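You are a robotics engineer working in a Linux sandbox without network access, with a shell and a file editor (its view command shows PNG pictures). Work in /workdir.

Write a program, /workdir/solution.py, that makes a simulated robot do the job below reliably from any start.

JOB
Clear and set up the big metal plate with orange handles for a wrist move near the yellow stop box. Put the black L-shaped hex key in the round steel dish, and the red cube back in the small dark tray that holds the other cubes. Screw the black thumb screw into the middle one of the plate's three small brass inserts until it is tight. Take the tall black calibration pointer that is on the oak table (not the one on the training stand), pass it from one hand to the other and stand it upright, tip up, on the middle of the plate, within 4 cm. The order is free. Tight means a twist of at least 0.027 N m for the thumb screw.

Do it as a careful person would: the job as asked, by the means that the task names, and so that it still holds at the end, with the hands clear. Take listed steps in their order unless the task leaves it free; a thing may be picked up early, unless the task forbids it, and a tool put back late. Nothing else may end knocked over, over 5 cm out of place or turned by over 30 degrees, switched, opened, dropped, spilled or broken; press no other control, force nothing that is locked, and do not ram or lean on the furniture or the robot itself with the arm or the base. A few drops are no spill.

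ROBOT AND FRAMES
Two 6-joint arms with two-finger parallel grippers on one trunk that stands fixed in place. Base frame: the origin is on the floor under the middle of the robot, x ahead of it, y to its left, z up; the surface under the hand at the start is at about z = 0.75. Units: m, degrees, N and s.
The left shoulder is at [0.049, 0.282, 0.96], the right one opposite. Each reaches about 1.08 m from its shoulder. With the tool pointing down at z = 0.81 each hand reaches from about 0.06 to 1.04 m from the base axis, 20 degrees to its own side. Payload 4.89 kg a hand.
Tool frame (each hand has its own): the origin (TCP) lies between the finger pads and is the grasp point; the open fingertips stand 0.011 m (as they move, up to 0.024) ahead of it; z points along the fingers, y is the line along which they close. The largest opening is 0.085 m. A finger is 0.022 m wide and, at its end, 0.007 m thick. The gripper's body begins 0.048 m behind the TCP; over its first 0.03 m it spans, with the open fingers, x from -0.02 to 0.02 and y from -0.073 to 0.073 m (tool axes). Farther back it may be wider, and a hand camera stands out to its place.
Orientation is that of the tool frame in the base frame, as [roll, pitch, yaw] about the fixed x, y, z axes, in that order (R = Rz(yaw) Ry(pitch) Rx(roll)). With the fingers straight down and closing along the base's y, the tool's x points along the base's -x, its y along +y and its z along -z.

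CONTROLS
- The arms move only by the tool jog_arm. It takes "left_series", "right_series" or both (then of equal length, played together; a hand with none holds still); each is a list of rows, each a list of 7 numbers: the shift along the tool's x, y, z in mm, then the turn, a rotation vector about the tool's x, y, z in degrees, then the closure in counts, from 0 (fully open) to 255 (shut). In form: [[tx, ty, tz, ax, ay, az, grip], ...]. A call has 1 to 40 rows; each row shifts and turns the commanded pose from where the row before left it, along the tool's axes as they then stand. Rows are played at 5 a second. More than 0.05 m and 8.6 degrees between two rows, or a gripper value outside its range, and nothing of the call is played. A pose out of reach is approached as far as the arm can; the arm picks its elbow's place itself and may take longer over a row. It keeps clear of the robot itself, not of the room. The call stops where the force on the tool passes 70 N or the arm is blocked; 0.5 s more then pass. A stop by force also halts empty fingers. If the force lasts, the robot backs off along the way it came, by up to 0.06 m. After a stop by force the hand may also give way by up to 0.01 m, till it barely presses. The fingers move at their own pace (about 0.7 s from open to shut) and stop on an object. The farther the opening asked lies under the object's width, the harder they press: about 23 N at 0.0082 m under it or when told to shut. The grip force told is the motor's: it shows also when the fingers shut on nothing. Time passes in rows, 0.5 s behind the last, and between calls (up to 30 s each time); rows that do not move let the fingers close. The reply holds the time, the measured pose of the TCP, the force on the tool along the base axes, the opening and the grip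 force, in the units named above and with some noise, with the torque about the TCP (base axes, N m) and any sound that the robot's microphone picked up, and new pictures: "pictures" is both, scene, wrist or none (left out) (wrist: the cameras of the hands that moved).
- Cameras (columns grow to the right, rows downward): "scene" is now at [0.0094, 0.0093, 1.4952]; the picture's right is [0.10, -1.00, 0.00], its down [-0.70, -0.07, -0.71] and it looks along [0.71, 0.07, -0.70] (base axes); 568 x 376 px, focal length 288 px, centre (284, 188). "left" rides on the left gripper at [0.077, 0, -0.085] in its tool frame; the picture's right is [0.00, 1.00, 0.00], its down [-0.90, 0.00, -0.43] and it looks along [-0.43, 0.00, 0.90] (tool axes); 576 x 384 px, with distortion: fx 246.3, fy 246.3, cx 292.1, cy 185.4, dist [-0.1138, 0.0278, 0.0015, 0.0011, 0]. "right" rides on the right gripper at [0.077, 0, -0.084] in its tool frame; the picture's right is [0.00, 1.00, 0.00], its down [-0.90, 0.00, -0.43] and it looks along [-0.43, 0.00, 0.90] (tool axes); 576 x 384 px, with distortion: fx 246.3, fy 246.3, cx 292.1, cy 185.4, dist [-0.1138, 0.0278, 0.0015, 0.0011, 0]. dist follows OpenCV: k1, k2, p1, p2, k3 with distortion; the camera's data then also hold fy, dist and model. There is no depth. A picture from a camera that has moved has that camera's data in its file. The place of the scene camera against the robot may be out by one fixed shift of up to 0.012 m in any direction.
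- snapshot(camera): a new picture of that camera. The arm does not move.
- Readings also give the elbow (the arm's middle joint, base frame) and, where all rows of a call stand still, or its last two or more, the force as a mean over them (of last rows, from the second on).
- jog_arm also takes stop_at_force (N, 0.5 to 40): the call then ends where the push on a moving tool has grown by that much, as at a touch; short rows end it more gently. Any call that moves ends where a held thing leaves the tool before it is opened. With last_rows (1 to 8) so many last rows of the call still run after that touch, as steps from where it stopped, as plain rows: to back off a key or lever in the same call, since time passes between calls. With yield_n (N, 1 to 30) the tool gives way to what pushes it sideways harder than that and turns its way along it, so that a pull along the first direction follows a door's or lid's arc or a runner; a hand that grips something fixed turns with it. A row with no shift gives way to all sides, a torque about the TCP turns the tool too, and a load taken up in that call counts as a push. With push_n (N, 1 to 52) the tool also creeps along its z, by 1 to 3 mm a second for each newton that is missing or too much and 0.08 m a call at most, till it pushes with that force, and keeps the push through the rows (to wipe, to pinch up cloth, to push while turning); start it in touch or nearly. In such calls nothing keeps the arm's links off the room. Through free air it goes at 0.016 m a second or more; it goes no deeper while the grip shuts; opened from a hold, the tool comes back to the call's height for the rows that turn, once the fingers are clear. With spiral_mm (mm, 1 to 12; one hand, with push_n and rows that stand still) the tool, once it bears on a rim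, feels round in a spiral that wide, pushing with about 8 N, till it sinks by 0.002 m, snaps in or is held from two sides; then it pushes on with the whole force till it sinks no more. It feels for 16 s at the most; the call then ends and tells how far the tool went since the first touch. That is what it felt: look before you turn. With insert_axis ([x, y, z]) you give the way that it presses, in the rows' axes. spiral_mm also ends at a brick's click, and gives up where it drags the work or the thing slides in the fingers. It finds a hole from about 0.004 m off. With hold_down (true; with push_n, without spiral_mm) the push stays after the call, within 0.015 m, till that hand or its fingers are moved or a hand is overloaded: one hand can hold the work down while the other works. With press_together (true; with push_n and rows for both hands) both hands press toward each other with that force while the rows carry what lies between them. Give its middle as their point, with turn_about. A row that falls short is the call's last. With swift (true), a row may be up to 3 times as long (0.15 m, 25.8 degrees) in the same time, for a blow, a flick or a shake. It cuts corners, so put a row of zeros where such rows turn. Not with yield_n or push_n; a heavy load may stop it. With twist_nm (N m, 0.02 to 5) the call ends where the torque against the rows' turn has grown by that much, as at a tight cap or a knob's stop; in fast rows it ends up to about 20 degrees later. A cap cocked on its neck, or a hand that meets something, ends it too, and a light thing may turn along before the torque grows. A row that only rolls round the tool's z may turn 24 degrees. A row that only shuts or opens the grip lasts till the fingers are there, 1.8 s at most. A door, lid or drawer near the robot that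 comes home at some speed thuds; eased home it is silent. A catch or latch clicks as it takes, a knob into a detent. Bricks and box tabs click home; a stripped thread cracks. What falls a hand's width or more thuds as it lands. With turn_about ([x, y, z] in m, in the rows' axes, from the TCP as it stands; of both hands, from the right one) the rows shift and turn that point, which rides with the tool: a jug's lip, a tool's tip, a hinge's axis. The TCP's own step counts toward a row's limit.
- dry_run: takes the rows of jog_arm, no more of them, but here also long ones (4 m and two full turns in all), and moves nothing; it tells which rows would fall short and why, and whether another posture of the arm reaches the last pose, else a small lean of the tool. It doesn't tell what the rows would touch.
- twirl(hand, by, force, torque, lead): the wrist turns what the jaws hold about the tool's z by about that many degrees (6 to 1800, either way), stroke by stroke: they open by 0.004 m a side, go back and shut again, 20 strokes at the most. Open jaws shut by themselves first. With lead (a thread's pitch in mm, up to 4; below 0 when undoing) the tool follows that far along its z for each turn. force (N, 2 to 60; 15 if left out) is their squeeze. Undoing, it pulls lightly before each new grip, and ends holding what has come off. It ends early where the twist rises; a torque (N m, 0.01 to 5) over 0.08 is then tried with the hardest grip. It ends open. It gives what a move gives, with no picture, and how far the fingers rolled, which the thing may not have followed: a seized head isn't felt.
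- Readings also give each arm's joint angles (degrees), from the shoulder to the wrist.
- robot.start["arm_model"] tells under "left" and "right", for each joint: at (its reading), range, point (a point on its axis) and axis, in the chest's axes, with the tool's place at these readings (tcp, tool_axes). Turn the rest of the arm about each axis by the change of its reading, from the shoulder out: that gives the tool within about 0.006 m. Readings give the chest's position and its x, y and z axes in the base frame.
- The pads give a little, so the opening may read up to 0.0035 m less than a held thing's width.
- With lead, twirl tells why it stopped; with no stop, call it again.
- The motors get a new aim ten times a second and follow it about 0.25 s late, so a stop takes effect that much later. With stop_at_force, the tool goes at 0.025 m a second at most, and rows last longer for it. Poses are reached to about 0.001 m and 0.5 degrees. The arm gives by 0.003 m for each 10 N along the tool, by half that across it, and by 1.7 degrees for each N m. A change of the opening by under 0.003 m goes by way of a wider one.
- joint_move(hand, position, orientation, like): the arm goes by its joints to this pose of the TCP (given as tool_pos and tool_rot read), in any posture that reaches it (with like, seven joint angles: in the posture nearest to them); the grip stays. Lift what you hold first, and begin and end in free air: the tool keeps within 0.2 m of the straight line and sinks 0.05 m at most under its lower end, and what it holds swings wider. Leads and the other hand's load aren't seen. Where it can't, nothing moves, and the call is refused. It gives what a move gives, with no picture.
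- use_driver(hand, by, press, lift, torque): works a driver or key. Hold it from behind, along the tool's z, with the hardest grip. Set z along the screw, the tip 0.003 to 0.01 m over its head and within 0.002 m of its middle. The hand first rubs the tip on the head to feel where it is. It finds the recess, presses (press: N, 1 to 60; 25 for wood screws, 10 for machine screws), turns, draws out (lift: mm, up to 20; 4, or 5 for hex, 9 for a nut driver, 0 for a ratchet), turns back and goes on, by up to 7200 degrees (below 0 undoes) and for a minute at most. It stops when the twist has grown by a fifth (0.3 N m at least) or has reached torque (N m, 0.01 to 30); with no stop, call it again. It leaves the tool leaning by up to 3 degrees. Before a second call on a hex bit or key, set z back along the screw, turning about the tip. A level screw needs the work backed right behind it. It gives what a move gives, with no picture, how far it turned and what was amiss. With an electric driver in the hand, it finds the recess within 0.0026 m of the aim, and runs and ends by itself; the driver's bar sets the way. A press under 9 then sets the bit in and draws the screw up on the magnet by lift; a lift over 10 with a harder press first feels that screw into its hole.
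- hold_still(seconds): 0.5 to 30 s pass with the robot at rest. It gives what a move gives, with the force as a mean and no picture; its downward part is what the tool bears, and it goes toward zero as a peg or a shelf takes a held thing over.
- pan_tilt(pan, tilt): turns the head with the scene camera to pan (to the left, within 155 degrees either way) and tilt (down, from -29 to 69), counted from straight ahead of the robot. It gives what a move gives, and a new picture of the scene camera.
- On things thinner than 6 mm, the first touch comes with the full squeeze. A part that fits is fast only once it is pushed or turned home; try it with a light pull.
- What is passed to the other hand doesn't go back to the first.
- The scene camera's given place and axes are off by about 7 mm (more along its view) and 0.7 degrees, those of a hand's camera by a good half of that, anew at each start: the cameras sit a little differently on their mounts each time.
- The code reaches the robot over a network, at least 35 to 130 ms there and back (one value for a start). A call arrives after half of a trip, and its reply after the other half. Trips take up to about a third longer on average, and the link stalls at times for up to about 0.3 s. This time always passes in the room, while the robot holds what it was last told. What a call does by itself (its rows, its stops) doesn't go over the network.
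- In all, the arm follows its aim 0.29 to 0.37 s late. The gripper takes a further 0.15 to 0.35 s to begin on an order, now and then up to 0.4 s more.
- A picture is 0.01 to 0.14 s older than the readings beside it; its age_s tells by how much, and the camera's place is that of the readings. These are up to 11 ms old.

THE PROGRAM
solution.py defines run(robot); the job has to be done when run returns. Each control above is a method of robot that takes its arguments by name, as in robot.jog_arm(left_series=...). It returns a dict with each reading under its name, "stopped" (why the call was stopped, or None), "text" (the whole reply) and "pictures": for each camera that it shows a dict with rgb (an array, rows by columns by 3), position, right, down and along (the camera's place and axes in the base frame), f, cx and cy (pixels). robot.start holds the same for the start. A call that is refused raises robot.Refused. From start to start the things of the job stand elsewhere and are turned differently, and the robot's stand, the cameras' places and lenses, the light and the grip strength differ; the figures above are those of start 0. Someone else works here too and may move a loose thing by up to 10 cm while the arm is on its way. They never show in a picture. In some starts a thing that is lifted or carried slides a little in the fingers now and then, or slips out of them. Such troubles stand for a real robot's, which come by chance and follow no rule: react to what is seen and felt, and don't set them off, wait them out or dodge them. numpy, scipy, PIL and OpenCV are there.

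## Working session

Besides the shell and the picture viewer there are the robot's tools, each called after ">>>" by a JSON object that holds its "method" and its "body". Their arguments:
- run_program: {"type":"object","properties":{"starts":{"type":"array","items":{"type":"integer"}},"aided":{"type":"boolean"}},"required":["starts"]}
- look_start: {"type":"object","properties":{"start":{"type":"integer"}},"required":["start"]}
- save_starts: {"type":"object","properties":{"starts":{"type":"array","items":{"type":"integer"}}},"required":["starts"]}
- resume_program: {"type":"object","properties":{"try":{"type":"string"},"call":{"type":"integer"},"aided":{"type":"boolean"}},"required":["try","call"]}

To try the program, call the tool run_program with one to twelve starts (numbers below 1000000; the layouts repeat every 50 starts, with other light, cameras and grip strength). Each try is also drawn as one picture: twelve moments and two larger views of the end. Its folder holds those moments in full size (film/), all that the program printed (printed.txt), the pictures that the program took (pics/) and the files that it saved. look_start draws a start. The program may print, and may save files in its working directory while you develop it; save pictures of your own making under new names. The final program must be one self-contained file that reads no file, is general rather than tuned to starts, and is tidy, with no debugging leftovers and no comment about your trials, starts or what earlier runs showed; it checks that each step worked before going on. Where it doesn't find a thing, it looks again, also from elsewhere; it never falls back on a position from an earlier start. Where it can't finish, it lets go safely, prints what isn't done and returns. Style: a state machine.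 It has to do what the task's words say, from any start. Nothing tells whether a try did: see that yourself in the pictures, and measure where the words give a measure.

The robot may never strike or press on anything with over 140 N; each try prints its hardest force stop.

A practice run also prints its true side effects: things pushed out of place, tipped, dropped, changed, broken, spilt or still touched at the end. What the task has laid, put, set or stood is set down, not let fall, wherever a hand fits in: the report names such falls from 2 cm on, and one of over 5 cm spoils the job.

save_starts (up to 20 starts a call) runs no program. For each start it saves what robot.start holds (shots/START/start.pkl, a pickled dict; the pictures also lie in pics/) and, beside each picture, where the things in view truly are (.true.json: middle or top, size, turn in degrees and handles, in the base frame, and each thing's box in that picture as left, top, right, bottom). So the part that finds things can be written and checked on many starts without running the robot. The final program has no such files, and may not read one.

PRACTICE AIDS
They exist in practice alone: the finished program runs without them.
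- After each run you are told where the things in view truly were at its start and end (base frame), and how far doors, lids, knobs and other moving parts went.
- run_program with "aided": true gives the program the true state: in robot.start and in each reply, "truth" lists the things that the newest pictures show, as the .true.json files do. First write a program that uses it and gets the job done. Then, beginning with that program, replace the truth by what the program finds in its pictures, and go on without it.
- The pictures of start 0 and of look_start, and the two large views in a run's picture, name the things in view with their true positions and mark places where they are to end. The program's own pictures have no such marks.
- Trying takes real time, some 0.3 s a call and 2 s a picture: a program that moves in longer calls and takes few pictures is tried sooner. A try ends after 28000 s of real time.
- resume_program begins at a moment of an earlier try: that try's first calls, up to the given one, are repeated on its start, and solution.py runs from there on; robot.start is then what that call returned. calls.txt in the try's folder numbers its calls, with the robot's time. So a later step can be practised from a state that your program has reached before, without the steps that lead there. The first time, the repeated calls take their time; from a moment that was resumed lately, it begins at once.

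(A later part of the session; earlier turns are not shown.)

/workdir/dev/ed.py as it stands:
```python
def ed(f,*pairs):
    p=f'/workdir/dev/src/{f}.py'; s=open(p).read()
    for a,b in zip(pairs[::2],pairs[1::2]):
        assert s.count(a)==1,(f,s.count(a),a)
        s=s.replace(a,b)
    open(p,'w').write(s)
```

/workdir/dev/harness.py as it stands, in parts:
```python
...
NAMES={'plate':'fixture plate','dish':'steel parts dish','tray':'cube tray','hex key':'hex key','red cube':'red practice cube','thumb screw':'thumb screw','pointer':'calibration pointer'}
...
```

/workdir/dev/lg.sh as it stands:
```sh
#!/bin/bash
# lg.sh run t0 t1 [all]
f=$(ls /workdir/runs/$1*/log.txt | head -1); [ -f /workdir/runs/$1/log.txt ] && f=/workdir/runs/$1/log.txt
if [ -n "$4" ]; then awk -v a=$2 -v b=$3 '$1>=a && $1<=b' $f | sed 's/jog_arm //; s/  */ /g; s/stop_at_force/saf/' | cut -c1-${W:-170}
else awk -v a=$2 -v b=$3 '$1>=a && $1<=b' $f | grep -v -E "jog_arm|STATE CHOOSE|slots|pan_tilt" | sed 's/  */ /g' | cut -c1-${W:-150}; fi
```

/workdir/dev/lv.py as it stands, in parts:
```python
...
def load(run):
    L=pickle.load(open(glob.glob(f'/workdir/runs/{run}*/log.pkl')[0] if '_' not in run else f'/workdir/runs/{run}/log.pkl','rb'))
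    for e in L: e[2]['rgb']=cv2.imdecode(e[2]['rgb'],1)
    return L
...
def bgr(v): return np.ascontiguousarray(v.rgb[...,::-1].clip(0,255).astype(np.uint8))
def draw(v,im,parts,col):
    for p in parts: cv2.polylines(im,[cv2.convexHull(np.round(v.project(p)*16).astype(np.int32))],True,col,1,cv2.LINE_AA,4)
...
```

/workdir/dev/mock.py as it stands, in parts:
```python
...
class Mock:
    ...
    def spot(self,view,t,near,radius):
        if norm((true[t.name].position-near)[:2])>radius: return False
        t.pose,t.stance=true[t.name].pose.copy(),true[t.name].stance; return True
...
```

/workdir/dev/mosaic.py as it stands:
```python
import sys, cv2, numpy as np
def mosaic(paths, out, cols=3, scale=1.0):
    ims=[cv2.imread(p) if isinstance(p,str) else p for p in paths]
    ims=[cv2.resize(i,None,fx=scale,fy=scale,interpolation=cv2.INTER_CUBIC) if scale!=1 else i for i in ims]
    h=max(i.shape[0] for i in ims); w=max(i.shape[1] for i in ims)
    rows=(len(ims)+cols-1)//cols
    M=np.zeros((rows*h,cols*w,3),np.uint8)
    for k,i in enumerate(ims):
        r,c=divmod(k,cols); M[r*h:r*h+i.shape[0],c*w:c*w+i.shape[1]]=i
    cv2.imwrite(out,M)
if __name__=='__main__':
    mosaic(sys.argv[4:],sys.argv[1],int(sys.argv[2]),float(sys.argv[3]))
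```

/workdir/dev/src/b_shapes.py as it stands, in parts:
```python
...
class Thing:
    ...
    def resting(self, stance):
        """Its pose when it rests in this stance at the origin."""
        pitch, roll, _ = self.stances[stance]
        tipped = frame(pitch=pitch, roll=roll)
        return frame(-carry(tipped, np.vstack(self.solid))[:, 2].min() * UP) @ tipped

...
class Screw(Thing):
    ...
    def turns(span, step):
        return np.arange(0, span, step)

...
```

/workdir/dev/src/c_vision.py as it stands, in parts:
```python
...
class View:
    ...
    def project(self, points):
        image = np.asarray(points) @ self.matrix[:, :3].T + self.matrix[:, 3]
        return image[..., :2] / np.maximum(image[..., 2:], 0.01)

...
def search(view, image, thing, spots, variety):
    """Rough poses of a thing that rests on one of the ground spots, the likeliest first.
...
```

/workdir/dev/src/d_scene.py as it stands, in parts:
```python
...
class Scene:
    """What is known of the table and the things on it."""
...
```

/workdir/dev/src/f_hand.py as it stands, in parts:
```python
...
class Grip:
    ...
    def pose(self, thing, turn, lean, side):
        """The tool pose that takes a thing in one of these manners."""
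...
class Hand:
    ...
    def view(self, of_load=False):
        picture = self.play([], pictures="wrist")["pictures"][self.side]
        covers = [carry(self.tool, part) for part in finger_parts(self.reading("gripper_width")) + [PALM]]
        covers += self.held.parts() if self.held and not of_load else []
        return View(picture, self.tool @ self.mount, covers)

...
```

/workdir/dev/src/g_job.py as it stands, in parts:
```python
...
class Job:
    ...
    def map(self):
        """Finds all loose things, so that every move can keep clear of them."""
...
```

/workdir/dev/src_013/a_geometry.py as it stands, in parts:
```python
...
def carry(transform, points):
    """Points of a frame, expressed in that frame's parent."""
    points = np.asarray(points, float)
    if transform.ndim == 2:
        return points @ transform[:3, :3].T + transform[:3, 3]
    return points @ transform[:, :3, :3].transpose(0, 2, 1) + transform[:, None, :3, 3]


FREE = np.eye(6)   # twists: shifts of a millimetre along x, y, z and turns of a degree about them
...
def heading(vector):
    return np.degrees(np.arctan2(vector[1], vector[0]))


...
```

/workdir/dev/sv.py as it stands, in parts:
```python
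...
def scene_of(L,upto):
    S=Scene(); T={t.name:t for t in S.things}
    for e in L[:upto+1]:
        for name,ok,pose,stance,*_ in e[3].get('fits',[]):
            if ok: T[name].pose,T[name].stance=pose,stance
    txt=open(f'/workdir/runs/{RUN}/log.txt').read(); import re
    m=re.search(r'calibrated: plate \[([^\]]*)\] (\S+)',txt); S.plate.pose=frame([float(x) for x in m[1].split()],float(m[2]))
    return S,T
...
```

```bash
cd /workdir; cat dev/lv.py dev/zoom.py dev/sv.py; ls runs/016_start53; dev/lg.sh 016_start53 100 900 | head -120
```

```text
"""lv.py run cols scale idx|tag ... : shows logged pictures with the fitted outlines"""
import pickle,sys,glob,time
exec('\n'.join(open(f).read() for f in sorted(glob.glob('/workdir/dev/src/[a-d]_*.py'))))
from mosaic import mosaic
THINGS={t.name:t for t in make_things()}
NAMES={'plate':'fixture plate','dish':'steel parts dish','tray':'cube tray','hex key':'hex key','red cube':'red practice cube','thumb screw':'thumb screw','pointer':'calibration pointer'}
def load(run):
    L=pickle.load(open(glob.glob(f'/workdir/runs/{run}*/log.pkl')[0] if '_' not in run else f'/workdir/runs/{run}/log.pkl','rb'))
    for e in L: e[2]['rgb']=cv2.imdecode(e[2]['rgb'],1)
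    return L
def view(e):
    f=e[3].get('fits')
    return View(e[2],f[-1][4],f[-1][5]) if f else View(e[2],camera_pose(e[2]))
def bgr(v): return np.ascontiguousarray(v.rgb[...,::-1].clip(0,255).astype(np.uint8))
def draw(v,im,parts,col):
    for p in parts: cv2.polylines(im,[cv2.convexHull(np.round(v.project(p)*16).astype(np.int32))],True,col,1,cv2.LINE_AA,4)
def picture(i,e,outline=True):
    v=view(e); im=bgr(v)
    for name,ok,pose,*_ in e[3].get('fits',[]):
        if pose is not None and outline: draw(v,im,[carry(pose,p) for p in THINGS[name].seen],(0,255,0) if ok else (0,0,255))
    cv2.putText(im,f'{i} {e[0]} {e[3]["t"]}',(5,15),0,0.5,(0,255,255),1); return im
if __name__=='__main__':
    a=sys.argv; L=load(a[1]); sel=a[4:]
    mosaic([picture(i,e,'raw' not in sel) for i,e in enumerate(L) if not sel or str(i) in sel or any(s in e[0] for s in sel)],'/workdir/dev/m.png',int(a[2]),float(a[3]))
"""zoom.py run half scale idx... : crops about the last fitted thing, raw and with outline"""
import sys
from lv import *
a=sys.argv; L=load(a[1]); half=int(a[2]); ims=[]
for i in map(int,a[4:]):
    e=L[i]; v=view(e); name,ok,pose,*_=e[3]['fits'][-1]
    c=np.round(v.project(carry(pose,np.vstack(THINGS[name].solid)).mean(0))).astype(int)
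    for o in (False,True):
        im=cv2.copyMakeBorder(picture(i,e,o),half,half,half,half,0)
        ims.append(im[c[1]:c[1]+2*half,c[0]:c[0]+2*half].copy())
mosaic(ims,'/workdir/dev/m.png',4,float(a[3]))
"""sv.py run thing idx,idx.. idx,idx.. : joint fits in logged pictures, all hypotheses"""
from lv import *
np.set_printoptions(precision=4,suppress=True,linewidth=200)
def scene_of(L,upto):
    S=Scene(); T={t.name:t for t in S.things}
    for e in L[:upto+1]:
        for name,ok,pose,stance,*_ in e[3].get('fits',[]):
            if ok: T[name].pose,T[name].stance=pose,stance
    txt=open(f'/workdir/runs/{RUN}/log.txt').read(); import re
    m=re.search(r'calibrated: plate \[([^\]]*)\] (\S+)',txt); S.plate.pose=frame([float(x) for x in m[1].split()],float(m[2]))
    return S,T
if __name__=='__main__':
    a=sys.argv; RUN=a[1]; L=load(RUN)
    for group in a[3:]:
        idx=list(map(int,group.split(','))); S,T=scene_of(L,idx[0]); t=T[a[2]]
        views=[view(L[i]) for i in idx]; sights=[(v,S.image(v,t)) for v in views]; R=[]; t0=time.time()
        for stance,g in search(*sights[0],t,S.places(t,t.position,.03),9):
            pose,score=fit(sights,t,g,ON_GROUND); b=np.mean([t.bonus(v,pose) for v in views]); R.append((score+b,score,b,stance,pose))
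        R.sort(key=lambda r:-r[0]); tr=[x['centre'] for x in L[idx[0]][3].get('truth',[]) if x['name']==NAMES[t.name]]
        print(group,tr,f'{time.time()-t0:.1f}s'); seen=set()
        for r in R:
            k=(r[3],round((heading(r[4][:,1])-90)/20) if r[3] in('lying','leaning') else 0)
            if k in seen or len(seen)>5: continue
            seen.add(k); print(f'   {r[0]:.3f} {r[1]:.3f} {r[2]:.2f} {r[3]:10s} {wrap(heading(r[4][:,1])-90):.0f}',carry(r[4],[0,0,-.008] if t is S.screw else [0,0,0]))
calls.txt
film
film.png
log.pkl
log.txt
pics
printed.txt
solution.py
 100.5 spot3 thumb screw OK 0.97 at [0.4499 0.07 0.7643] yaw 1 upright err [-0.1 0. 0.3] pic#16 cpu 0.3
 105.4 spot red cube OK 0.89 at [0.8497 0.0402 0.7968] yaw 90 upright err [-0.3 0.2 -0.2] pic#19 cpu 0.0
 108.4 spot hex key OK 0.92 at [ 0.8697 -0.1303 0.7843] yaw -90 upright err [-0.3 -0.3 0.3] pic#20 cpu 0.4
 108.4 STATE FIND hex key
 112.9 spot dish OK 0.98 at [ 0.4949 -0.2629 0.7498] yaw -5 upright err [ -0.1 0.1 -21.2] pic#21 cpu 0.0
 117.1 spot hex key OK 0.92 at [ 0.8695 -0.1302 0.7843] yaw -90 upright err [-0.5 -0.2 0.3] pic#22 cpu 0.4
 117.1 STATE PICK hex key
 125.5 track hex key OK 0.96 at [ 0.8701 -0.1304 0.7843] yaw -90 upright err [ 0.1 -0.4 0.3] pic#23 cpu 0.0
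 129.1 track hex key OK 0.96 at [ 0.87 -0.1302 0.7843] yaw -90 upright err [ 0. -0.2 0.3] pic#24 cpu 0.0
 133.2 track hex key OK 0.89 at [ 0.87 -0.1303 0.7843] yaw -90 upright err [ 0. -0.3 0.3] pic#25 cpu 0.0
 142.6 STATE PLACE hex key
 142.6 INDUCED DROP hex key [ 0.4683 -0.1912 0.8431 80. 0. ]
 157.5 hold_still r 0 {'seconds': 2} [ 0.468 -0.1924 0.8422 80.4 -0. ] w 0.02 F [-0.1, 0.1, -0.1] 
 157.5 SETBACK place the hex key slipped out of the right hand
 157.5 STATE RECOVER hex key
 157.5 STATE FIND hex key
 161.1 spot dish OK 0.96 at [ 0.4952 -0.2634 0.7498] yaw -1 upright err [ 0.2 -0.4 -21.2] pic#26 cpu 0.0
 163.6 spot hex key OK 0.65 at [ 0.4607 -0.1649 0.7636] yaw -74 upright PROPPED err [ 4.7 4.1 -0.4] pic#27 cpu 0.6
 170.4 spot3 hex key OK 0.57 at [ 0.4616 -0.1693 0.7718] yaw -85 upright PROPPED err [ 5.6 -0.3 7.8] pic#27 cpu 0.7
 174.0 spot hex key OK 0.66 at [ 0.4615 -0.1599 0.7523] yaw -63 upright err [ 5.5 9.1 -11.7] pic#30 cpu 0.7
 177.6 spot hex key OK 0.60 at [ 0.4623 -0.1614 0.7523] yaw -62 upright err [ 6.3 7.6 -11.7] pic#31 cpu 0.5
 184.3 spot3 hex key OK 0.62 at [ 0.4597 -0.1704 0.7699] yaw -93 upright PROPPED err [ 3.7 -1.4 5.9] pic#31 cpu 0.7
 189.2 spot hex key OK 0.54 at [0.226 0.38 0.7523] yaw 40 flipped err [-230. 549. -11.7] pic#34 cpu 0.8
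 193.5 spot hex key NO 0.38 at [0.226 0.38 0.7523] yaw 40 flipped err [-230. 549. -11.7] pic#35 cpu 0.4
 199.5 spot hex key OK 0.49 at [ 0.4439 -0.2035 0.7663] yaw 33 upright err [-12.1 -34.5 2.3] pic#36 cpu 0.4
 203.2 spot hex key OK 0.71 at [ 0.4633 -0.1626 0.7523] yaw -62 upright err [ 7.3 6.4 -11.7] pic#37 cpu 0.7
 210.1 spot3 hex key OK 0.83 at [ 0.4566 -0.1694 0.7659] yaw -103 upright PROPPED err [ 0.6 -0.4 1.9] pic#37 cpu 0.7
 210.1 STATE PICK hex key
 216.1 track hex key OK 0.94 at [ 0.4569 -0.1682 0.7659] yaw -103 upright PROPPED err [0.9 0.8 1.9] pic#40 cpu 0.0
 219.7 track hex key OK 0.91 at [ 0.4572 -0.1686 0.7659] yaw -103 upright PROPPED err [1.2 0.4 1.9] pic#41 cpu 0.0
 222.8 SETBACK pick the fingers met something on the way to the hex key
 222.8 STATE RECOVER hex key
 224.6 STATE FIND hex key
 227.9 spot dish OK 0.97 at [ 0.4949 -0.2634 0.7498] yaw -3 upright err [ -0.1 -0.4 -21.2] pic#42 cpu 0.0
 230.5 spot hex key OK 0.63 at [ 0.4631 -0.1621 0.7523] yaw -62 upright err [ 8.1 7.9 -11.7] pic#43 cpu 0.7
 237.3 spot3 hex key OK 0.55 at [ 0.4344 -0.1732 0.7717] yaw -234 flipped PROPPED err [-20.6 -3.2 7.7] pic#43 cpu 1.0
 241.3 spot hex key OK 0.65 at [ 0.4627 -0.1622 0.7523] yaw -62 upright err [ 7.7 7.8 -11.7] pic#46 cpu 1.1
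 245.5 spot hex key OK 0.60 at [ 0.4341 -0.1719 0.7523] yaw -242 flipped err [-20.9 -1.9 -11.7] pic#47 cpu 0.9
 252.6 spot3 hex key OK 0.52 at [ 0.4608 -0.1685 0.7705] yaw -85 upright PROPPED err [5.8 1.5 6.5] pic#47 cpu 0.8
 257.6 spot hex key OK 0.53 at [ 0.2804 -0.4327 0.7523] yaw -231 flipped err [-174.6 -262.7 -11.7] pic#50 cpu 0.8
 261.7 spot hex key NO 0.42 at [ 0.2804 -0.4327 0.7523] yaw -231 flipped err [-174.6 -262.7 -11.7] pic#51 cpu 0.9
 265.1 spot hex key OK 0.51 at [ 0.4436 -0.2045 0.7663] yaw 37 upright err [-11.4 -34.5 2.3] pic#52 cpu 0.6
 269.1 spot hex key OK 0.71 at [ 0.4634 -0.1629 0.7523] yaw -62 upright err [ 8.4 7.1 -11.7] pic#53 cpu 0.7
 276.1 spot3 hex key OK 0.67 at [ 0.4578 -0.1689 0.7669] yaw -97 upright PROPPED err [2.8 1.1 2.9] pic#53 cpu 1.0
 280.5 spot hex key OK 0.60 at [ 0.4796 -0.1693 0.7523] yaw -52 upright err [ 24.6 0.7 -11.7] pic#56 cpu 0.6
 284.1 spot hex key OK 0.70 at [ 0.4616 -0.1626 0.7523] yaw -63 upright err [ 6.6 7.4 -11.7] pic#57 cpu 0.7
 291.0 spot3 hex key OK 0.64 at [ 0.4586 -0.1685 0.7676] yaw -92 upright PROPPED err [3.6 1.5 3.6] pic#57 cpu 0.8
 295.9 spot hex key OK 0.48 at [0.2324 0.0605 0.7523] yaw 90 upright err [-222.6 230.5 -11.7] pic#60 cpu 0.6
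 299.5 spot hex key NO 0.33 at [0.2324 0.0605 0.7523] yaw 90 upright err [-222.6 230.5 -11.7] pic#61 cpu 0.6
 307.7 spot hex key OK 0.50 at [0.2323 0.2341 0.7523] yaw -270 upright err [-222.7 404.1 -11.7] pic#62 cpu 0.6
 311.2 spot hex key NO 0.31 at [0.2323 0.2341 0.7523] yaw -270 upright err [-222.7 404.1 -11.7] pic#63 cpu 0.5
 315.4 spot hex key NO 0.31 true [ 0.455 -0.17 0.764] pic#64 cpu 0.5
 319.3 spot hex key NO 0.16 true [ 0.455 -0.17 0.764] pic#65 cpu 0.2
 323.3 spot hex key NO 0.33 true [ 0.455 -0.17 0.764] pic#66 cpu 0.7
 332.6 spot hex key NO 0.38 true [ 0.455 -0.17 0.764] pic#67 cpu 0.5
 339.8 spot hex key NO 0.36 true [ 0.455 -0.17 0.764] pic#68 cpu 0.3
 343.5 spot hex key NO 0.27 true [ 0.455 -0.17 0.764] pic#69 cpu 0.5
 347.3 spot hex key NO 0.22 true [ 0.455 -0.17 0.764] pic#70 cpu 0.3
 356.9 spot hex key NO 0.00 true [ 0.455 -0.17 0.764] pic#71 cpu 0.1
 362.8 spot hex key NO 0.00 true [ 0.455 -0.17 0.764] pic#72 cpu 0.1
 366.7 spot hex key NO 0.28 true [ 0.455 -0.17 0.764] pic#73 cpu 0.3
 378.0 spot hex key OK 0.42 at [ 1.1347 -0.3102 0.7843] yaw -269 flipped err [ 679.7 -140.2 20.3] pic#74 cpu 0.4
 386.4 spot hex key OK 0.47 at [ 1.1074 -0.3388 0.7843] yaw 0 upright err [ 652.4 -168.8 20.3] pic#75 cpu 0.2
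 389.1 spot hex key OK 0.48 at [ 1.1069 -0.3389 0.7843] yaw -0 upright err [ 651.9 -168.9 20.3] pic#76 cpu 0.3
 392.4 spot2 hex key OK 0.46 at [ 1.1062 -0.3391 0.7843] yaw -0 upright err [ 651.2 -169.1 20.3] pic#76 cpu 0.1
 395.5 spot hex key OK 0.46 at [ 1.1353 -0.3105 0.7843] yaw 90 flipped err [ 680.3 -140.5 20.3] pic#78 cpu 0.3
 398.8 spot hex key OK 0.48 at [ 1.107 -0.3391 0.7843] yaw 0 upright err [ 652. -169.1 20.3] pic#79 cpu 0.2
 401.7 spot hex key OK 0.49 at [ 1.1066 -0.3391 0.7843] yaw -0 upright err [ 651.6 -169.1 20.3] pic#80 cpu 0.2
 404.9 spot2 hex key OK 0.47 at [ 1.1059 -0.3391 0.7843] yaw -0 upright err [ 650.9 -169.1 20.3] pic#80 cpu 0.2
 404.9 SETBACK find the hex key is nowhere to be seen
 404.9 STATE RECOVER hex key
 404.9 STATE FIND hex key
 409.6 spot dish OK 0.97 at [ 0.4952 -0.263 0.7498] yaw -0 upright err [ 0.2 -0. -21.2] pic#82 cpu 0.0
 416.3 spot hex key OK 0.56 at [ 0.2798 -0.4317 0.7523] yaw -231 flipped err [-175.2 -261.7 -11.7] pic#83 cpu 1.9
 421.5 spot hex key NO 0.41 at [ 0.2798 -0.4317 0.7523] yaw -231 flipped err [-175.2 -261.7 -11.7] pic#84 cpu 0.4
 424.5 spot hex key OK 0.51 at [ 0.4442 -0.2042 0.7663] yaw 37 upright err [-10.8 -34.2 2.3] pic#85 cpu 0.6
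 428.4 spot hex key OK 0.70 at [ 0.4636 -0.1633 0.7523] yaw -62 upright err [ 8.6 6.7 -11.7] pic#86 cpu 1.0
 435.6 spot3 hex key OK 0.66 at [ 0.4579 -0.1687 0.7671] yaw -96 upright PROPPED err [2.9 1.3 3.1] pic#86 cpu 0.8
 439.3 spot hex key OK 0.61 at [ 0.4801 -0.1696 0.7523] yaw -52 upright err [ 25.1 0.4 -11.7] pic#89 cpu 0.7
 443.0 spot hex key OK 0.71 at [ 0.4618 -0.1625 0.7523] yaw -63 upright err [ 6.8 7.5 -11.7] pic#90 cpu 0.7
 449.9 spot3 hex key OK 0.64 at [ 0.4586 -0.1682 0.768 ] yaw -92 upright PROPPED err [3.6 1.8 4. ] pic#90 cpu 0.7
 454.8 spot hex key OK 0.50 at [0.2323 0.0623 0.7523] yaw -270 upright err [-222.7 232.3 -11.7] pic#93 cpu 0.5
 458.2 spot hex key NO 0.33 at [0.2323 0.0623 0.7523] yaw -270 upright err [-222.7 232.3 -11.7] pic#94 cpu 0.5
 466.4 spot hex key NO 0.41 true [ 0.455 -0.17 0.764] pic#95 cpu 0.6
 470.4 spot hex key NO 0.31 true [ 0.455 -0.17 0.764] pic#96 cpu 0.4
 474.1 spot hex key NO 0.16 true [ 0.455 -0.17 0.764] pic#97 cpu 0.3
 478.2 spot hex key NO 0.33 true [ 0.455 -0.17 0.764] pic#98 cpu 0.8
 487.5 spot hex key NO 0.37 true [ 0.455 -0.17 0.764] pic#99 cpu 0.7
 494.9 spot hex key NO 0.34 true [ 0.455 -0.17 0.764] pic#100 cpu 0.2
 498.4 spot hex key NO 0.30 true [ 0.455 -0.17 0.764] pic#101 cpu 0.6
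 502.5 spot hex key NO 0.21 true [ 0.455 -0.17 0.764] pic#102 cpu 0.3
 512.1 spot hex key NO 0.00 true [ 0.455 -0.17 0.764] pic#103 cpu 0.1
 517.9 spot hex key NO 0.00 true [ 0.455 -0.17 0.764] pic#104 cpu 0.1
 521.8 spot hex key NO 0.00 true [ 0.455 -0.17 0.764] pic#105 cpu 0.3
 533.1 spot hex key OK 0.42 at [ 1.134 -0.31 0.7843] yaw -270 flipped err [ 679. -140. 20.3] pic#106 cpu 0.4
 541.4 spot hex key OK 0.48 at [ 1.1071 -0.339 0.7843] yaw -0 upright err [ 652.1 -169. 20.3] pic#107 cpu 0.4
 544.4 spot hex key OK 0.48 at [ 1.1066 -0.3391 0.7843] yaw 0 upright err [ 651.6 -169.1 20.3] pic#108 cpu 0.2
 547.1 spot2 hex key OK 0.48 at [ 1.106 -0.3391 0.7843] yaw 0 upright err [ 651. -169.1 20.3] pic#108 cpu 0.1
 550.2 spot hex key OK 0.46 at [ 1.135 -0.3104 0.7843] yaw 90 flipped err [ 680. -140.4 20.3] pic#110 cpu 0.3
 553.5 spot hex key OK 0.48 at [ 1.1067 -0.3388 0.7843] yaw -0 upright err [ 651.7 -168.8 20.3] pic#111 cpu 0.4
 556.5 spot hex key OK 0.48 at [ 1.1071 -0.3389 0.7843] yaw 0 upright err [ 652.1 -168.9 20.3] pic#112 cpu 0.2
 559.2 spot2 hex key OK 0.47 at [ 1.1065 -0.339 0.7843] yaw -0 upright err [ 651.5 -169. 20.3] pic#112 cpu 0.2
 559.2 SETBACK find the hex key is nowhere to be seen
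 559.2 STATE RECOVER hex key
 559.2 STATE FIND hex key
 564.0 spot dish OK 0.97 at [ 0.4952 -0.2632 0.7498] yaw 1 upright err [ 0.2 -0.2 -21.2] pic#114 cpu 0.0
 570.6 spot hex key OK 0.55 at [ 0.2795 -0.4315 0.7523] yaw -230 flipped err [-175.5 -261.5 -11.7] pic#115 cpu 1.7
 575.7 spot hex key NO 0.39 at [ 0.2795 -0.4315 0.7523] yaw -230 flipped err [-175.5 -261.5 -11.7] pic#116 cpu 0.5
 578.8 spot hex key OK 0.51 at [ 0.4439 -0.2044 0.7663] yaw 36 upright err [-11.1 -34.4 2.3] pic#117 cpu 0.6
 582.8 spot hex key OK 0.71 at [ 0.4637 -0.1629 0.7523] yaw -62 upright err [ 8.7 7.1 -11.7] pic#118 cpu 1.1
 590.1 spot3 hex key OK 0.69 at [ 0.4572 -0.1691 0.7668] yaw -101 upright PROPPED err [2.2 0.9 2.8] pic#118 cpu 0.9
 593.9 spot hex key OK 0.60 at [ 0.4799 -0.1701 0.7523] yaw -52 upright err [ 24.9 -0.1 -11.7] pic#121 cpu 0.7
 597.6 spot hex key OK 0.78 at [ 0.4321 -0.1709 0.7523] yaw -244 upright err [-22.9 -0.9 -11.7] pic#122 cpu 0.9
 601.5 spot hex key OK 0.68 at [ 0.4396 -0.1771 0.7523] yaw -239 flipped err [-15.4 -7.1 -11.7] pic#123 cpu 0.6
 608.3 spot3 hex key OK 0.62 at [ 0.4593 -0.1663 0.7684] yaw -88 upright PROPPED err [4.3 3.7 4.4] pic#123 cpu 0.8
 612.8 spot hex key OK 0.46 at [0.2325 0.0632 0.7523] yaw 90 upright err [-222.5 233.2 -11.7] pic#126 cpu 0.6
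 616.4 spot hex key NO 0.32 at [0.2325 0.0632 0.7523] yaw 90 upright err [-222.5 233.2 -11.7] pic#127 cpu 0.6
 624.7 spot hex key NO 0.41 true [ 0.455 -0.17 0.764] pic#128 cpu 0.5
 628.5 spot hex key NO 0.31 true [ 0.455 -0.17 0.764] pic#129 cpu 0.4
 632.3 spot hex key NO 0.17 true [ 0.455 -0.17 0.764] pic#130 cpu 0.3
```

```bash
cd /workdir/dev; python3 lv.py 016_start53 3 0.8 27 28 29 37 40 41; cp m.png m1.png; cd ..; dev/lg.sh 016_start50 100 330 | grep -v "NO " | head -40
```

```text
 102.0 spot3 thumb screw OK 0.96 at [0.4498 0.0697 0.7642] yaw -3 upright err [-0.2 -0.3 0.2] pic#16 cpu 0.4
 107.1 spot red cube OK 0.88 at [0.8496 0.0398 0.7967] yaw -0 upright err [-0.4 -0.2 -0.3] pic#19 cpu 0.0
 110.2 spot hex key OK 0.92 at [ 0.8698 -0.1306 0.7842] yaw -90 upright err [-0.2 -0.6 0.2] pic#20 cpu 0.3
 110.2 STATE FIND hex key
 114.9 spot dish OK 0.84 at [ 0.5106 -0.0462 0.7497] yaw 11 upright err [ -0.4 -1.2 -21.3] pic#21 cpu 0.0
 119.3 spot hex key OK 0.90 at [ 0.8696 -0.1306 0.7842] yaw -90 upright err [-0.4 -0.6 0.2] pic#22 cpu 0.4
 119.3 STATE PICK hex key
 127.8 track hex key OK 0.96 at [ 0.8697 -0.13 0.7842] yaw -90 upright err [-0.3 -0. 0.2] pic#23 cpu 0.0
 131.7 track hex key OK 0.95 at [ 0.8697 -0.1301 0.7842] yaw -90 upright err [-0.3 -0.1 0.2] pic#24 cpu 0.0
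 136.0 track hex key OK 0.89 at [ 0.8699 -0.1303 0.7842] yaw -90 upright err [-0.1 -0.3 0.2] pic#25 cpu 0.0
 150.7 STATE PLACE hex key
 150.7 INDUCED DROP hex key [ 0.456 -0.0556 0.8434 100. -0. ]
 166.3 hold_still r 0 {'seconds': 2} [ 0.4538 -0.0563 0.8411 -260.1 -0. ] w 0.0198 F [0.1, -0.6, -0.5] 
 166.3 SETBACK place the hex key slipped out of the right hand
 166.3 STATE RECOVER hex key
 166.3 STATE FIND hex key
 169.9 spot dish OK 0.80 at [ 0.5105 -0.0449 0.7497] yaw 14 upright err [ -0.5 0.1 -21.3] pic#26 cpu 0.0
 172.7 spot hex key OK 0.91 at [ 0.4964 -0.0175 0.7662] yaw -60 upright err [ 0.4 3.5 -15.8] pic#27 cpu 0.6
 175.9 spot hex key OK 0.91 at [ 0.4953 -0.0183 0.7662] yaw -58 upright err [ -0.7 2.7 -15.8] pic#28 cpu 0.6
 175.9 STATE PICK hex key
 180.3 track hex key OK 0.93 at [ 0.495 -0.0186 0.7662] yaw -57 upright err [ -1. 2.4 -15.8] pic#29 cpu 0.0
 186.7 track hex key OK 0.90 at [ 0.4945 -0.0185 0.7662] yaw -57 upright err [ -1.5 2.5 -15.8] pic#30 cpu 0.0
 190.9 track hex key OK 0.89 at [ 0.4943 -0.0186 0.7662] yaw -57 upright err [ -1.7 2.4 -15.8] pic#31 cpu 0.0
 206.0 STATE PLACE hex key
 206.0 INDUCED DROP hex key [ 0.5616 -0.0371 0.843 100. -0. ]
 218.4 hold_still r 0 {'seconds': 2} [ 0.5632 -0.0355 0.8432 -259.9 0. ] w 0.0202 F [0.4, -0.1, -0.4] 
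 218.4 SETBACK place the hex key slipped out of the right hand
 218.4 STATE RECOVER hex key
 218.4 STATE FIND hex key
 222.1 spot dish OK 0.80 at [ 0.5113 -0.0444 0.7497] yaw 17 upright err [ 0.3 0.6 -21.3] pic#32 cpu 0.0
 224.8 spot hex key OK 0.52 at [ 0.5888 -0.0243 0.7662] yaw -67 upright err [ 10.8 3.7 -14.8] pic#33 cpu 0.5
 231.9 spot3 hex key OK 0.50 at [ 0.5705 -0.0302 0.7773] yaw -247 flipped PROPPED err [ 0.5 0.8 -3.7] pic#33 cpu 0.6
 235.6 spot hex key OK 0.53 at [ 0.5651 -0.0341 0.7662] yaw -247 flipped err [ -4.9 -3.1 -14.8] pic#36 cpu 0.8
 239.5 spot hex key OK 0.50 at [ 0.5556 -0.019 0.7662] yaw -247 upright err [-22.4 9. -14.8] pic#37 cpu 0.7
 246.8 spot3 hex key OK 0.45 at [ 0.5606 -0.0331 0.7955] yaw -248 upright PROPPED err [-8.4 -1.1 14.5] pic#37 cpu 0.5
 252.5 spot hex key OK 0.59 at [ 0.5784 -0.0412 0.7662] yaw -247 flipped err [ 6.4 -10.2 -13.8] pic#40 cpu 0.9
 258.5 spot hex key OK 0.57 at [ 0.5631 -0.0359 0.7662] yaw -246 flipped err [ -8.9 -4.9 -13.8] pic#41 cpu 0.8
 265.8 spot3 hex key OK 0.62 at [ 0.5689 -0.0328 0.7843] yaw -246 flipped PROPPED err [-0.1 -0.8 3.3] pic#41 cpu 1.1
 270.8 spot hex key OK 0.53 at [ 0.233 -0.2683 0.7522] yaw -270 flipped err [-344. -240.3 -28.8] pic#44 cpu 0.7
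 278.9 spot hex key OK 0.53 at [ 0.2468 -0.1265 0.8089] yaw -263 flipped PROPPED err [-323.2 -95.5 28.9] pic#46 cpu 0.7
```

View /workdir/dev/m1.png

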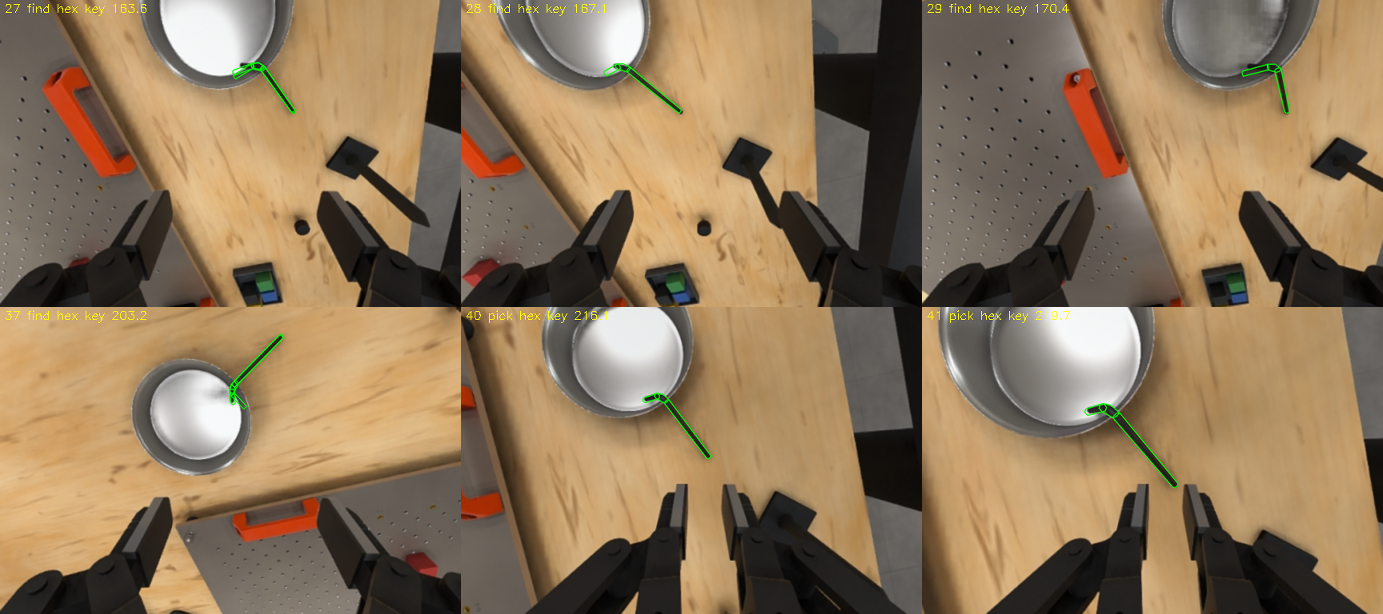

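```bash
cd /workdir; dev/lg.sh 016_start53 210 226 all; echo; dev/lg.sh 016_start52 100 330 | grep -v "NO " | head -44; cd dev; python3 zoom.py 016_start50 70 2.2 33 34 35 41 42 43
```

```text
 210.1 r 1 [ 0.489 -0.3031 0.9547 -16. 0.1 ] w 0.0852 F [-0.2, 0.2, 0.1] pic#39 
 210.1 spot3 hex key OK 0.83 at [ 0.4566 -0.1694 0.7659] yaw -103 upright PROPPED err [ 0.6 -0.4 1.9] pic#37 cpu 0.7
 210.1 STATE PICK hex key
 215.1 r 18 [ 0.4451 -0.1044 0.8892 77.3 -22.2 ] w 0.0218 F [-0.3, -0.1, -0.4] 
 216.1 r 1 [ 0.4451 -0.1044 0.8893 77.2 -22.2 ] w 0.0218 F [-0.5, -0.9, -0.7] pic#40 
 216.1 track hex key OK 0.94 at [ 0.4569 -0.1682 0.7659] yaw -103 upright PROPPED err [0.9 0.8 1.9] pic#40 cpu 0.0
 217.6 r 4 [ 0.441 -0.1283 0.8289 77.2 -22.2 ] w 0.0218 F [0.1, -0.1, -1.0] 
 218.8 r 2 [ 0.4411 -0.127 0.8298 77.2 -22.2 ] w 0.0218 F [-0.4, -0.7, 0.1] 
 219.7 r 1 [ 0.4411 -0.127 0.8298 77.2 -22.2 ] w 0.0218 F [0.7, -0.1, 0.5] pic#41 
 219.7 track hex key OK 0.91 at [ 0.4572 -0.1686 0.7659] yaw -103 upright PROPPED err [1.2 0.4 1.9] pic#41 cpu 0.0
 222.8 r 12 {'saf': 3} [ 0.4381 -0.1403 0.7945 77.2 -22.2 ] w 0.0218 F [1.2, 0.6, -0.3] STOP stopped in row 12 (right hand): the force on the tool changed by as much as w
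 222.8 SETBACK pick the fingers met something on the way to the hex key
 222.8 STATE RECOVER hex key
 224.6 r 5 [ 0.4456 -0.1045 0.8896 77.3 -22.2 ] w 0.0218 F [-0.5, -0.3, -0.4] 
 224.6 STATE FIND hex key

 104.3 spot red cube OK 0.67 at [0.9001 0.0903 0.7968] yaw -6 upright err [ 0.1 0.3 -0.2] pic#19 cpu 0.1
 109.6 spot3 red cube OK 0.71 at [0.9008 0.0903 0.7968] yaw 1 upright err [ 0.8 0.3 -0.2] pic#19 cpu 0.2
 112.9 spot hex key OK 0.94 at [ 0.92 -0.0802 0.7843] yaw -90 upright err [-0. -0.2 0.3] pic#22 cpu 0.4
 112.9 STATE FIND hex key
 117.8 spot dish OK 0.99 at [ 0.5794 -0.3227 0.7498] yaw -4 upright err [ 0.4 0.3 -21.2] pic#23 cpu 0.0
 122.3 spot hex key OK 0.95 at [ 0.9197 -0.0797 0.7843] yaw -90 upright err [-0.3 0.3 0.3] pic#24 cpu 0.5
 122.3 STATE PICK hex key
 131.5 track hex key OK 0.97 at [ 0.9203 -0.0802 0.7843] yaw -90 upright err [ 0.3 -0.2 0.3] pic#25 cpu 0.0
 137.1 track hex key OK 0.95 at [ 0.92 -0.0802 0.7843] yaw -90 upright err [ 0. -0.2 0.3] pic#26 cpu 0.0
 141.1 track hex key OK 0.93 at [ 0.9202 -0.0798 0.7843] yaw -90 upright err [0.2 0.2 0.3] pic#27 cpu 0.0
 155.1 STATE PLACE hex key
 155.1 INDUCED DROP hex key [ 0.5735 -0.3707 0.8446 80. 12. ]
 170.3 hold_still r 0 {'seconds': 2} [ 0.572 -0.3698 0.8434 79.7634 12.2002] w 0.0202 F [0.9, 0.5, 0.7] 
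 170.3 SETBACK place the hex key slipped out of the right hand
 170.3 STATE RECOVER hex key
 170.3 STATE FIND hex key
 173.8 spot dish OK 0.97 at [ 0.5791 -0.3238 0.7498] yaw -5 upright err [ 0.1 -0.8 -21.2] pic#28 cpu 0.0
 176.2 spot hex key OK 0.58 at [ 0.5936 -0.3443 0.7663] yaw -93 upright err [ 8.6 18.7 -2.7] pic#29 cpu 0.5
 183.2 spot3 hex key OK 0.51 at [ 0.5941 -0.3465 0.783 ] yaw -86 upright PROPPED err [ 9.1 16.5 14. ] pic#29 cpu 0.6
 187.4 spot hex key OK 0.59 at [ 0.5942 -0.3448 0.7663] yaw -91 upright err [ 9.2 18.2 -2.7] pic#32 cpu 0.7
 190.9 spot hex key OK 0.58 at [ 0.5942 -0.344 0.7663] yaw -92 upright err [ 9.2 19. -2.7] pic#33 cpu 0.6
 198.2 spot3 hex key OK 0.53 at [ 0.5652 -0.3512 0.7852] yaw 84 flipped PROPPED err [-19.8 11.8 16.2] pic#33 cpu 0.7
 204.8 spot hex key OK 0.53 at [1.2079 0.4921 0.7843] yaw -74 flipped err [622.9 855.1 15.3] pic#36 cpu 0.7
 218.4 spot hex key OK 0.56 at [ 0.605 -0.3528 0.7663] yaw -76 upright err [20. 10.2 -2.7] pic#38 cpu 0.5
 223.3 spot hex key OK 0.59 at [ 0.5923 -0.3604 0.7663] yaw -93 upright err [ 7.3 2.6 -2.7] pic#39 cpu 0.6
 226.8 spot2 hex key OK 0.59 at [ 0.5655 -0.3531 0.7864] yaw 81 flipped PROPPED err [-19.5 9.9 17.4] pic#39 cpu 0.5
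 230.9 spot hex key OK 0.53 at [ 0.2821 -0.0952 0.7523] yaw -270 flipped err [-302.9 267.8 -16.7] pic#41 cpu 0.5
 234.2 spot hex key OK 0.43 at [ 0.2818 -0.1686 0.7523] yaw -270 flipped err [-303.2 194.4 -16.7] pic#42 cpu 0.4
 241.3 spot hex key OK 0.55 at [0.2825 0.0759 0.7523] yaw 90 upright err [-302.5 438.9 -16.7] pic#44 cpu 0.4
 263.8 spot hex key OK 0.49 at [ 0.5636 -0.3331 0.7663] yaw 89 flipped err [-21.4 29.9 -2.7] pic#49 cpu 0.7
 272.8 spot hex key OK 0.61 at [ 0.5635 -0.3468 0.7988] yaw 74 flipped PROPPED err [-21.5 16.2 29.8] pic#50 cpu 0.8
 279.5 spot3 hex key OK 0.54 at [ 0.566 -0.3437 0.7663] yaw -267 flipped err [-19. 19.3 -2.7] pic#50 cpu 1.0
 285.8 spot hex key OK 0.64 at [ 0.5919 -0.3624 0.7663] yaw -94 upright err [ 6.9 0.6 -2.7] pic#53 cpu 0.6
 288.8 spot hex key OK 0.56 at [ 0.5936 -0.3611 0.7663] yaw -91 upright err [ 8.6 1.9 -2.7] pic#54 cpu 0.5
 292.1 spot2 hex key OK 0.60 at [ 0.5649 -0.3531 0.7854] yaw 83 flipped PROPPED err [-20.1 9.9 16.4] pic#54 cpu 0.6
 320.1 spot hex key OK 0.51 at [1.184 0.4394 0.7843] yaw 89 upright err [599. 802.4 15.3] pic#60 cpu 0.2
```

View /workdir/dev/m.png

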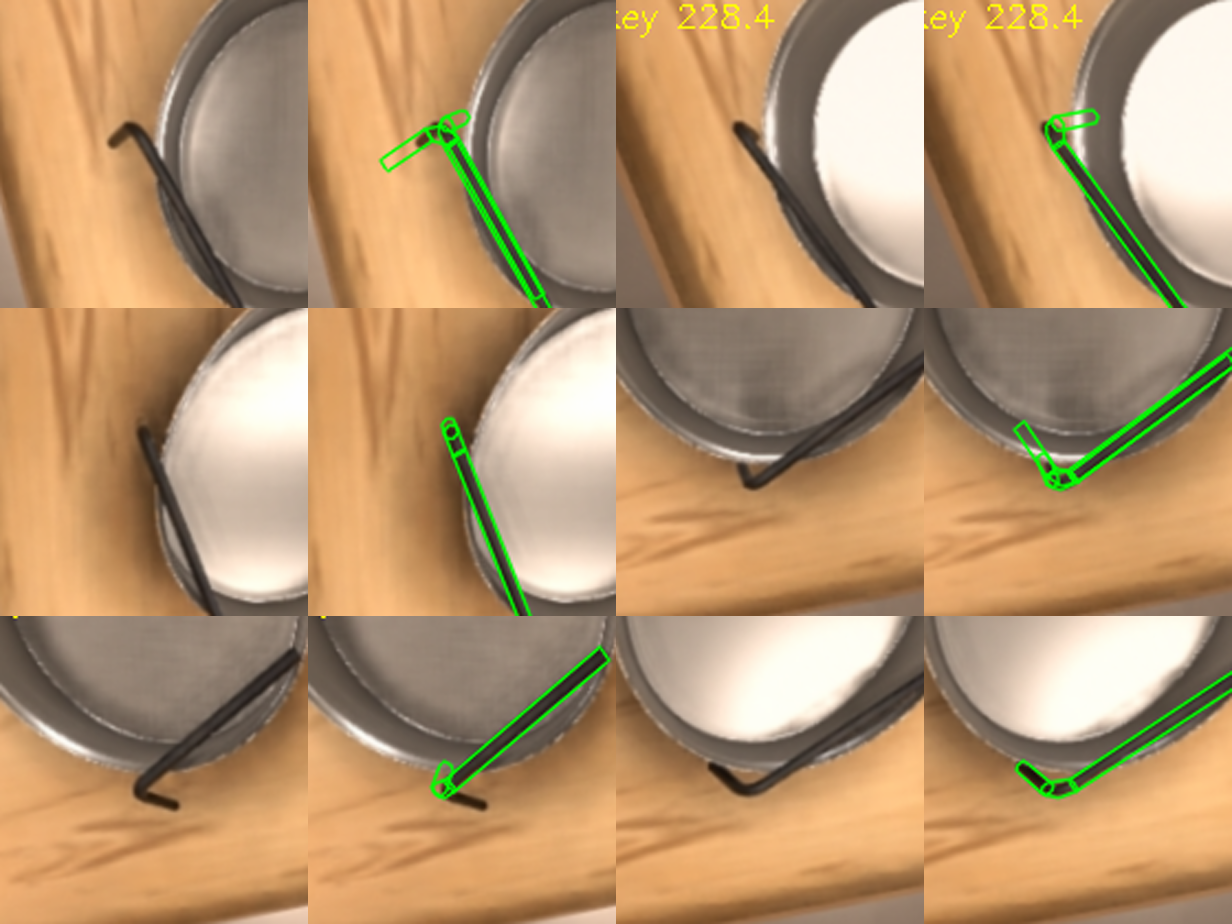

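```bash
cd /workdir/dev; python3 zoom.py 016_start52 90 1.7 29 30 31 39 40 50
```

```text
(no output)
```

View /workdir/dev/m.png

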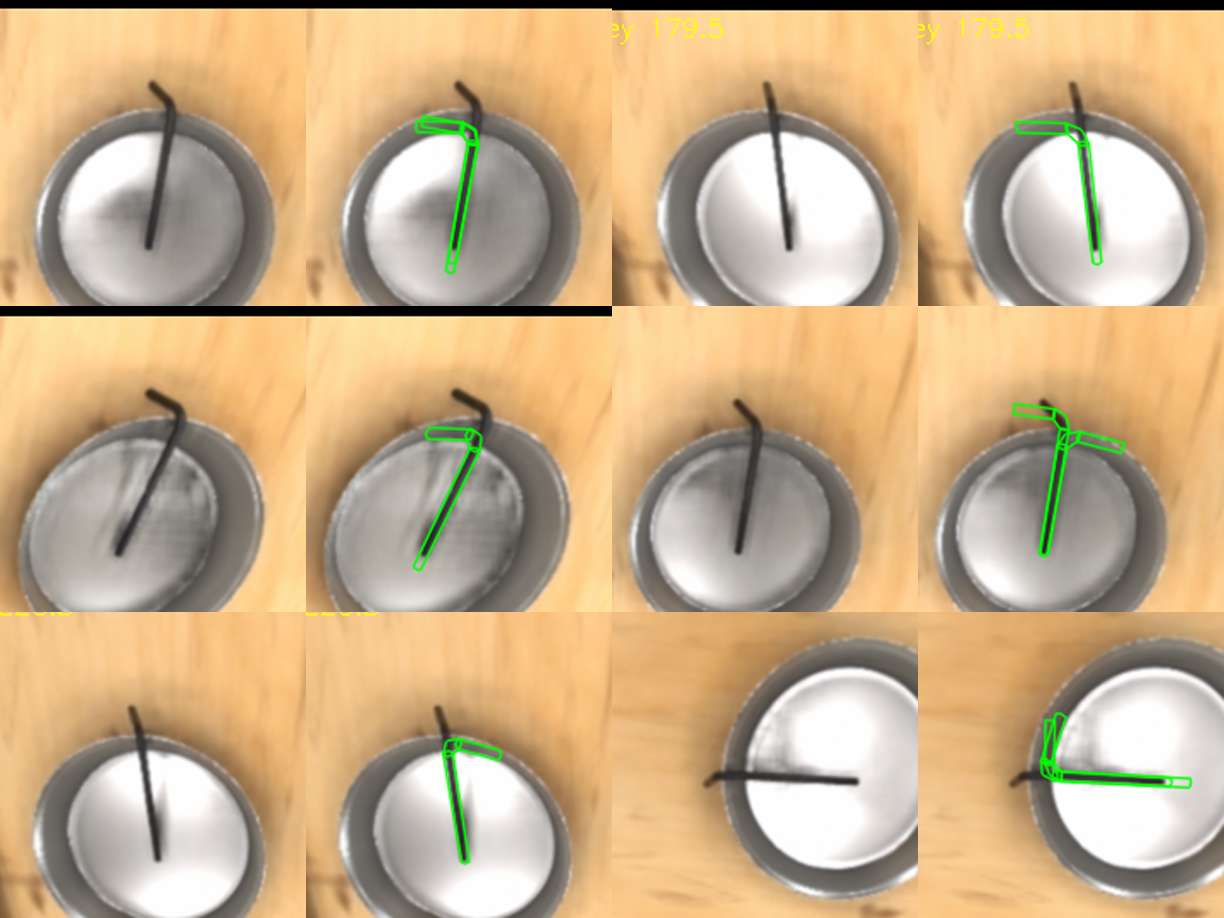

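```bash
cd /workdir/dev; cp -r src src_016; cat ed.py; cat > sp.py <<'EOF'
"""sp.py run thing idx,idx.. ... : Scene.spot on logged pictures (first single view, then all)"""
import sv
from sv import *
a=sys.argv; sv.RUN=a[1]; L=load(a[1]); ims=[]
for group in a[3:]:
    idx=list(map(int,group.split(','))); S,T=scene_of(L,idx[0]); t=T[a[2]]
    views=[view(L[i]) for i in idx]; t0=time.time()
    s1=S.spot(views[:1],t,t.position,.13); st1=t.stance
    s=S.spot(views,t,t.position,.045) if len(views)>1 else s1
    tr=[x['centre'] for x in L[idx[0]][3].get('truth',[]) if x['name']==NAMES[t.name]]
    pts=np.vstack(t.solid); e=carry(t.pose,(pts.min(0)+pts.max(0))/2)
    print(group,f'{s1:.2f} {st1} -> {s:.2f}',t.stance,t.propped,'err',((e-tr[0])*1000).round(1) if tr else e,'x',t.pose[:3,0].round(2),'y',t.pose[:3,1].round(2),f'{time.time()-t0:.1f}s')
    for v in views:
        im=bgr(v); draw(v,im,[carry(t.pose,p) for p in t.seen],(0,255,0)); c=np.round(v.project(e)).astype(int); h=80
        ims.append(cv2.copyMakeBorder(im,h,h,h,h,0)[c[1]:c[1]+2*h,c[0]:c[0]+2*h].copy())
mosaic(ims,'/workdir/dev/m.png',6,1.3)
EOF
python3 - <<'EOF'
from ed import ed
ed('b_shapes','''                {"upright": (0, 0, turns(360, 5)), "flipped": (0, 180, turns(360, 5))}, sure=0.72, loose=FREE)
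''','''                {"upright": (0, 0, turns(360, 5)), "flipped": (0, 180, turns(360, 5)),
                 "hooked": (-10, -90, turns(360, 5))}, sure=0.72, loose=FREE)
''','''    @property
    def top(self):''','''    @property
    def yaw(self):
        ahead, left = self.pose[:3, :2].T
        return heading(ahead) if abs(ahead[2]) < 0.7 else heading(left) - 90

    @property
    def top(self):''')
ed('c_vision','''def search(view, image, thing, spots, variety):''','''def search(view, image, thing, stances, spots, variety):''',
'''    for stance, (_, _, yaws) in thing.stances.items():
        rest = thing.resting(stance)
''','''    for stance in stances:
        rest, yaws = thing.resting(stance), thing.stances[stance][2]
''')
ed('d_scene','''        for stance, guess in search(*sights[0], thing, spots, 3 * len(views)):''',
'''        stances = [stance for stance in thing.stances if stance != "hooked" or len(views) > 1]
        for stance, guess in search(*sights[0], thing, stances, spots, 3 * len(views)):''',
'''itertools.product(fits[:4], (0.03, 0.1, 0.17)):''','''itertools.product(fits[:4 * len(views)], (0, 0.07, 0.14)):''',
'''        return 0.008 < rises.max() < 0.09''','''        return 0.008 < np.abs(rises).max() < 0.09''')
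EOF
python3 sp.py 016_start50 "hex key" 33,34,35 37,38,39 41,42,43 27 ; cp m.png m1.png; python3 sp.py 016_start52 "hex key" 29,30,31 33,34,35 39,40 50,51,52; cp m.png m2.png;  python3 sp.py 016_start53 "hex key" 27,28,29 31,32,33 37,38,39 43,44,45 47,48,49
```

```text
def ed(f,*pairs):
    p=f'/workdir/dev/src/{f}.py'; s=open(p).read()
    for a,b in zip(pairs[::2],pairs[1::2]):
        assert s.count(a)==1,(f,s.count(a),a)
        s=s.replace(a,b)
    open(p,'w').write(s)
33,34,35 0.52 upright -> 0.60 hooked False err [-5.3  2.3 -6.9] x [-0.38  0.91  0.17] y [-0.07  0.16 -0.98] 5.5s
37,38,39 0.51 upright -> 0.63 hooked False err [-5.6  2.7 -6.9] x [-0.39  0.9   0.17] y [-0.07  0.16 -0.98] 4.9s
41,42,43 0.57 flipped -> 0.70 hooked True err [-1.4  0.   3.7] x [ 0.4  -0.92 -0.  ] y [-0.19 -0.08 -0.98] 3.4s
27 0.91 upright -> 0.91 upright False err [  0.4   3.5 -15.8] x [ 0.5  -0.86  0.  ] y [0.86 0.5  0.  ] 1.0s
29,30,31 0.58 upright -> 0.83 hooked True err [-0.5  0.1  1.6] x [-0.01 -0.94  0.35] y [ 0.34 -0.34 -0.88] 3.4s
33,34,35 0.58 upright -> 0.84 hooked True err [-0.2 -0.3  1.5] x [-0.01 -0.94  0.35] y [ 0.34 -0.34 -0.88] 3.3s
39,40 0.59 upright -> 0.84 hooked True err [-0.5  0.4  0.4] x [-0.02 -0.93  0.37] y [ 0.33 -0.35 -0.87] 2.2s
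50,51,52 0.61 flipped -> 0.85 hooked True err [-1.   0.6  0.7] x [-0.01 -0.93  0.36] y [ 0.32 -0.35 -0.88] 3.6s
27,28,29 0.65 upright -> 0.84 hooked True err [-0.  -0.7  2.2] x [ 0.38 -0.78  0.5 ] y [ 0.59 -0.21 -0.78] 4.0s
31,32,33 0.61 upright -> 0.83 hooked True err [-0.4 -0.6  2.3] x [ 0.38 -0.78  0.5 ] y [ 0.59 -0.22 -0.78] 3.9s
37,38,39 0.71 upright -> 0.88 hooked True err [-0.6 -0.4  1.3] x [ 0.37 -0.78  0.51] y [ 0.6  -0.21 -0.77] 3.9s
43,44,45 0.63 upright -> 0.85 hooked True err [-0.  -0.2  1.3] x [ 0.38 -0.78  0.5 ] y [ 0.54 -0.25 -0.8 ] 3.7s
47,48,49 0.60 flipped -> 0.85 hooked True err [ 0.2 -0.2  1.3] x [ 0.38 -0.78  0.5 ] y [ 0.55 -0.25 -0.8 ] 3.9s
```

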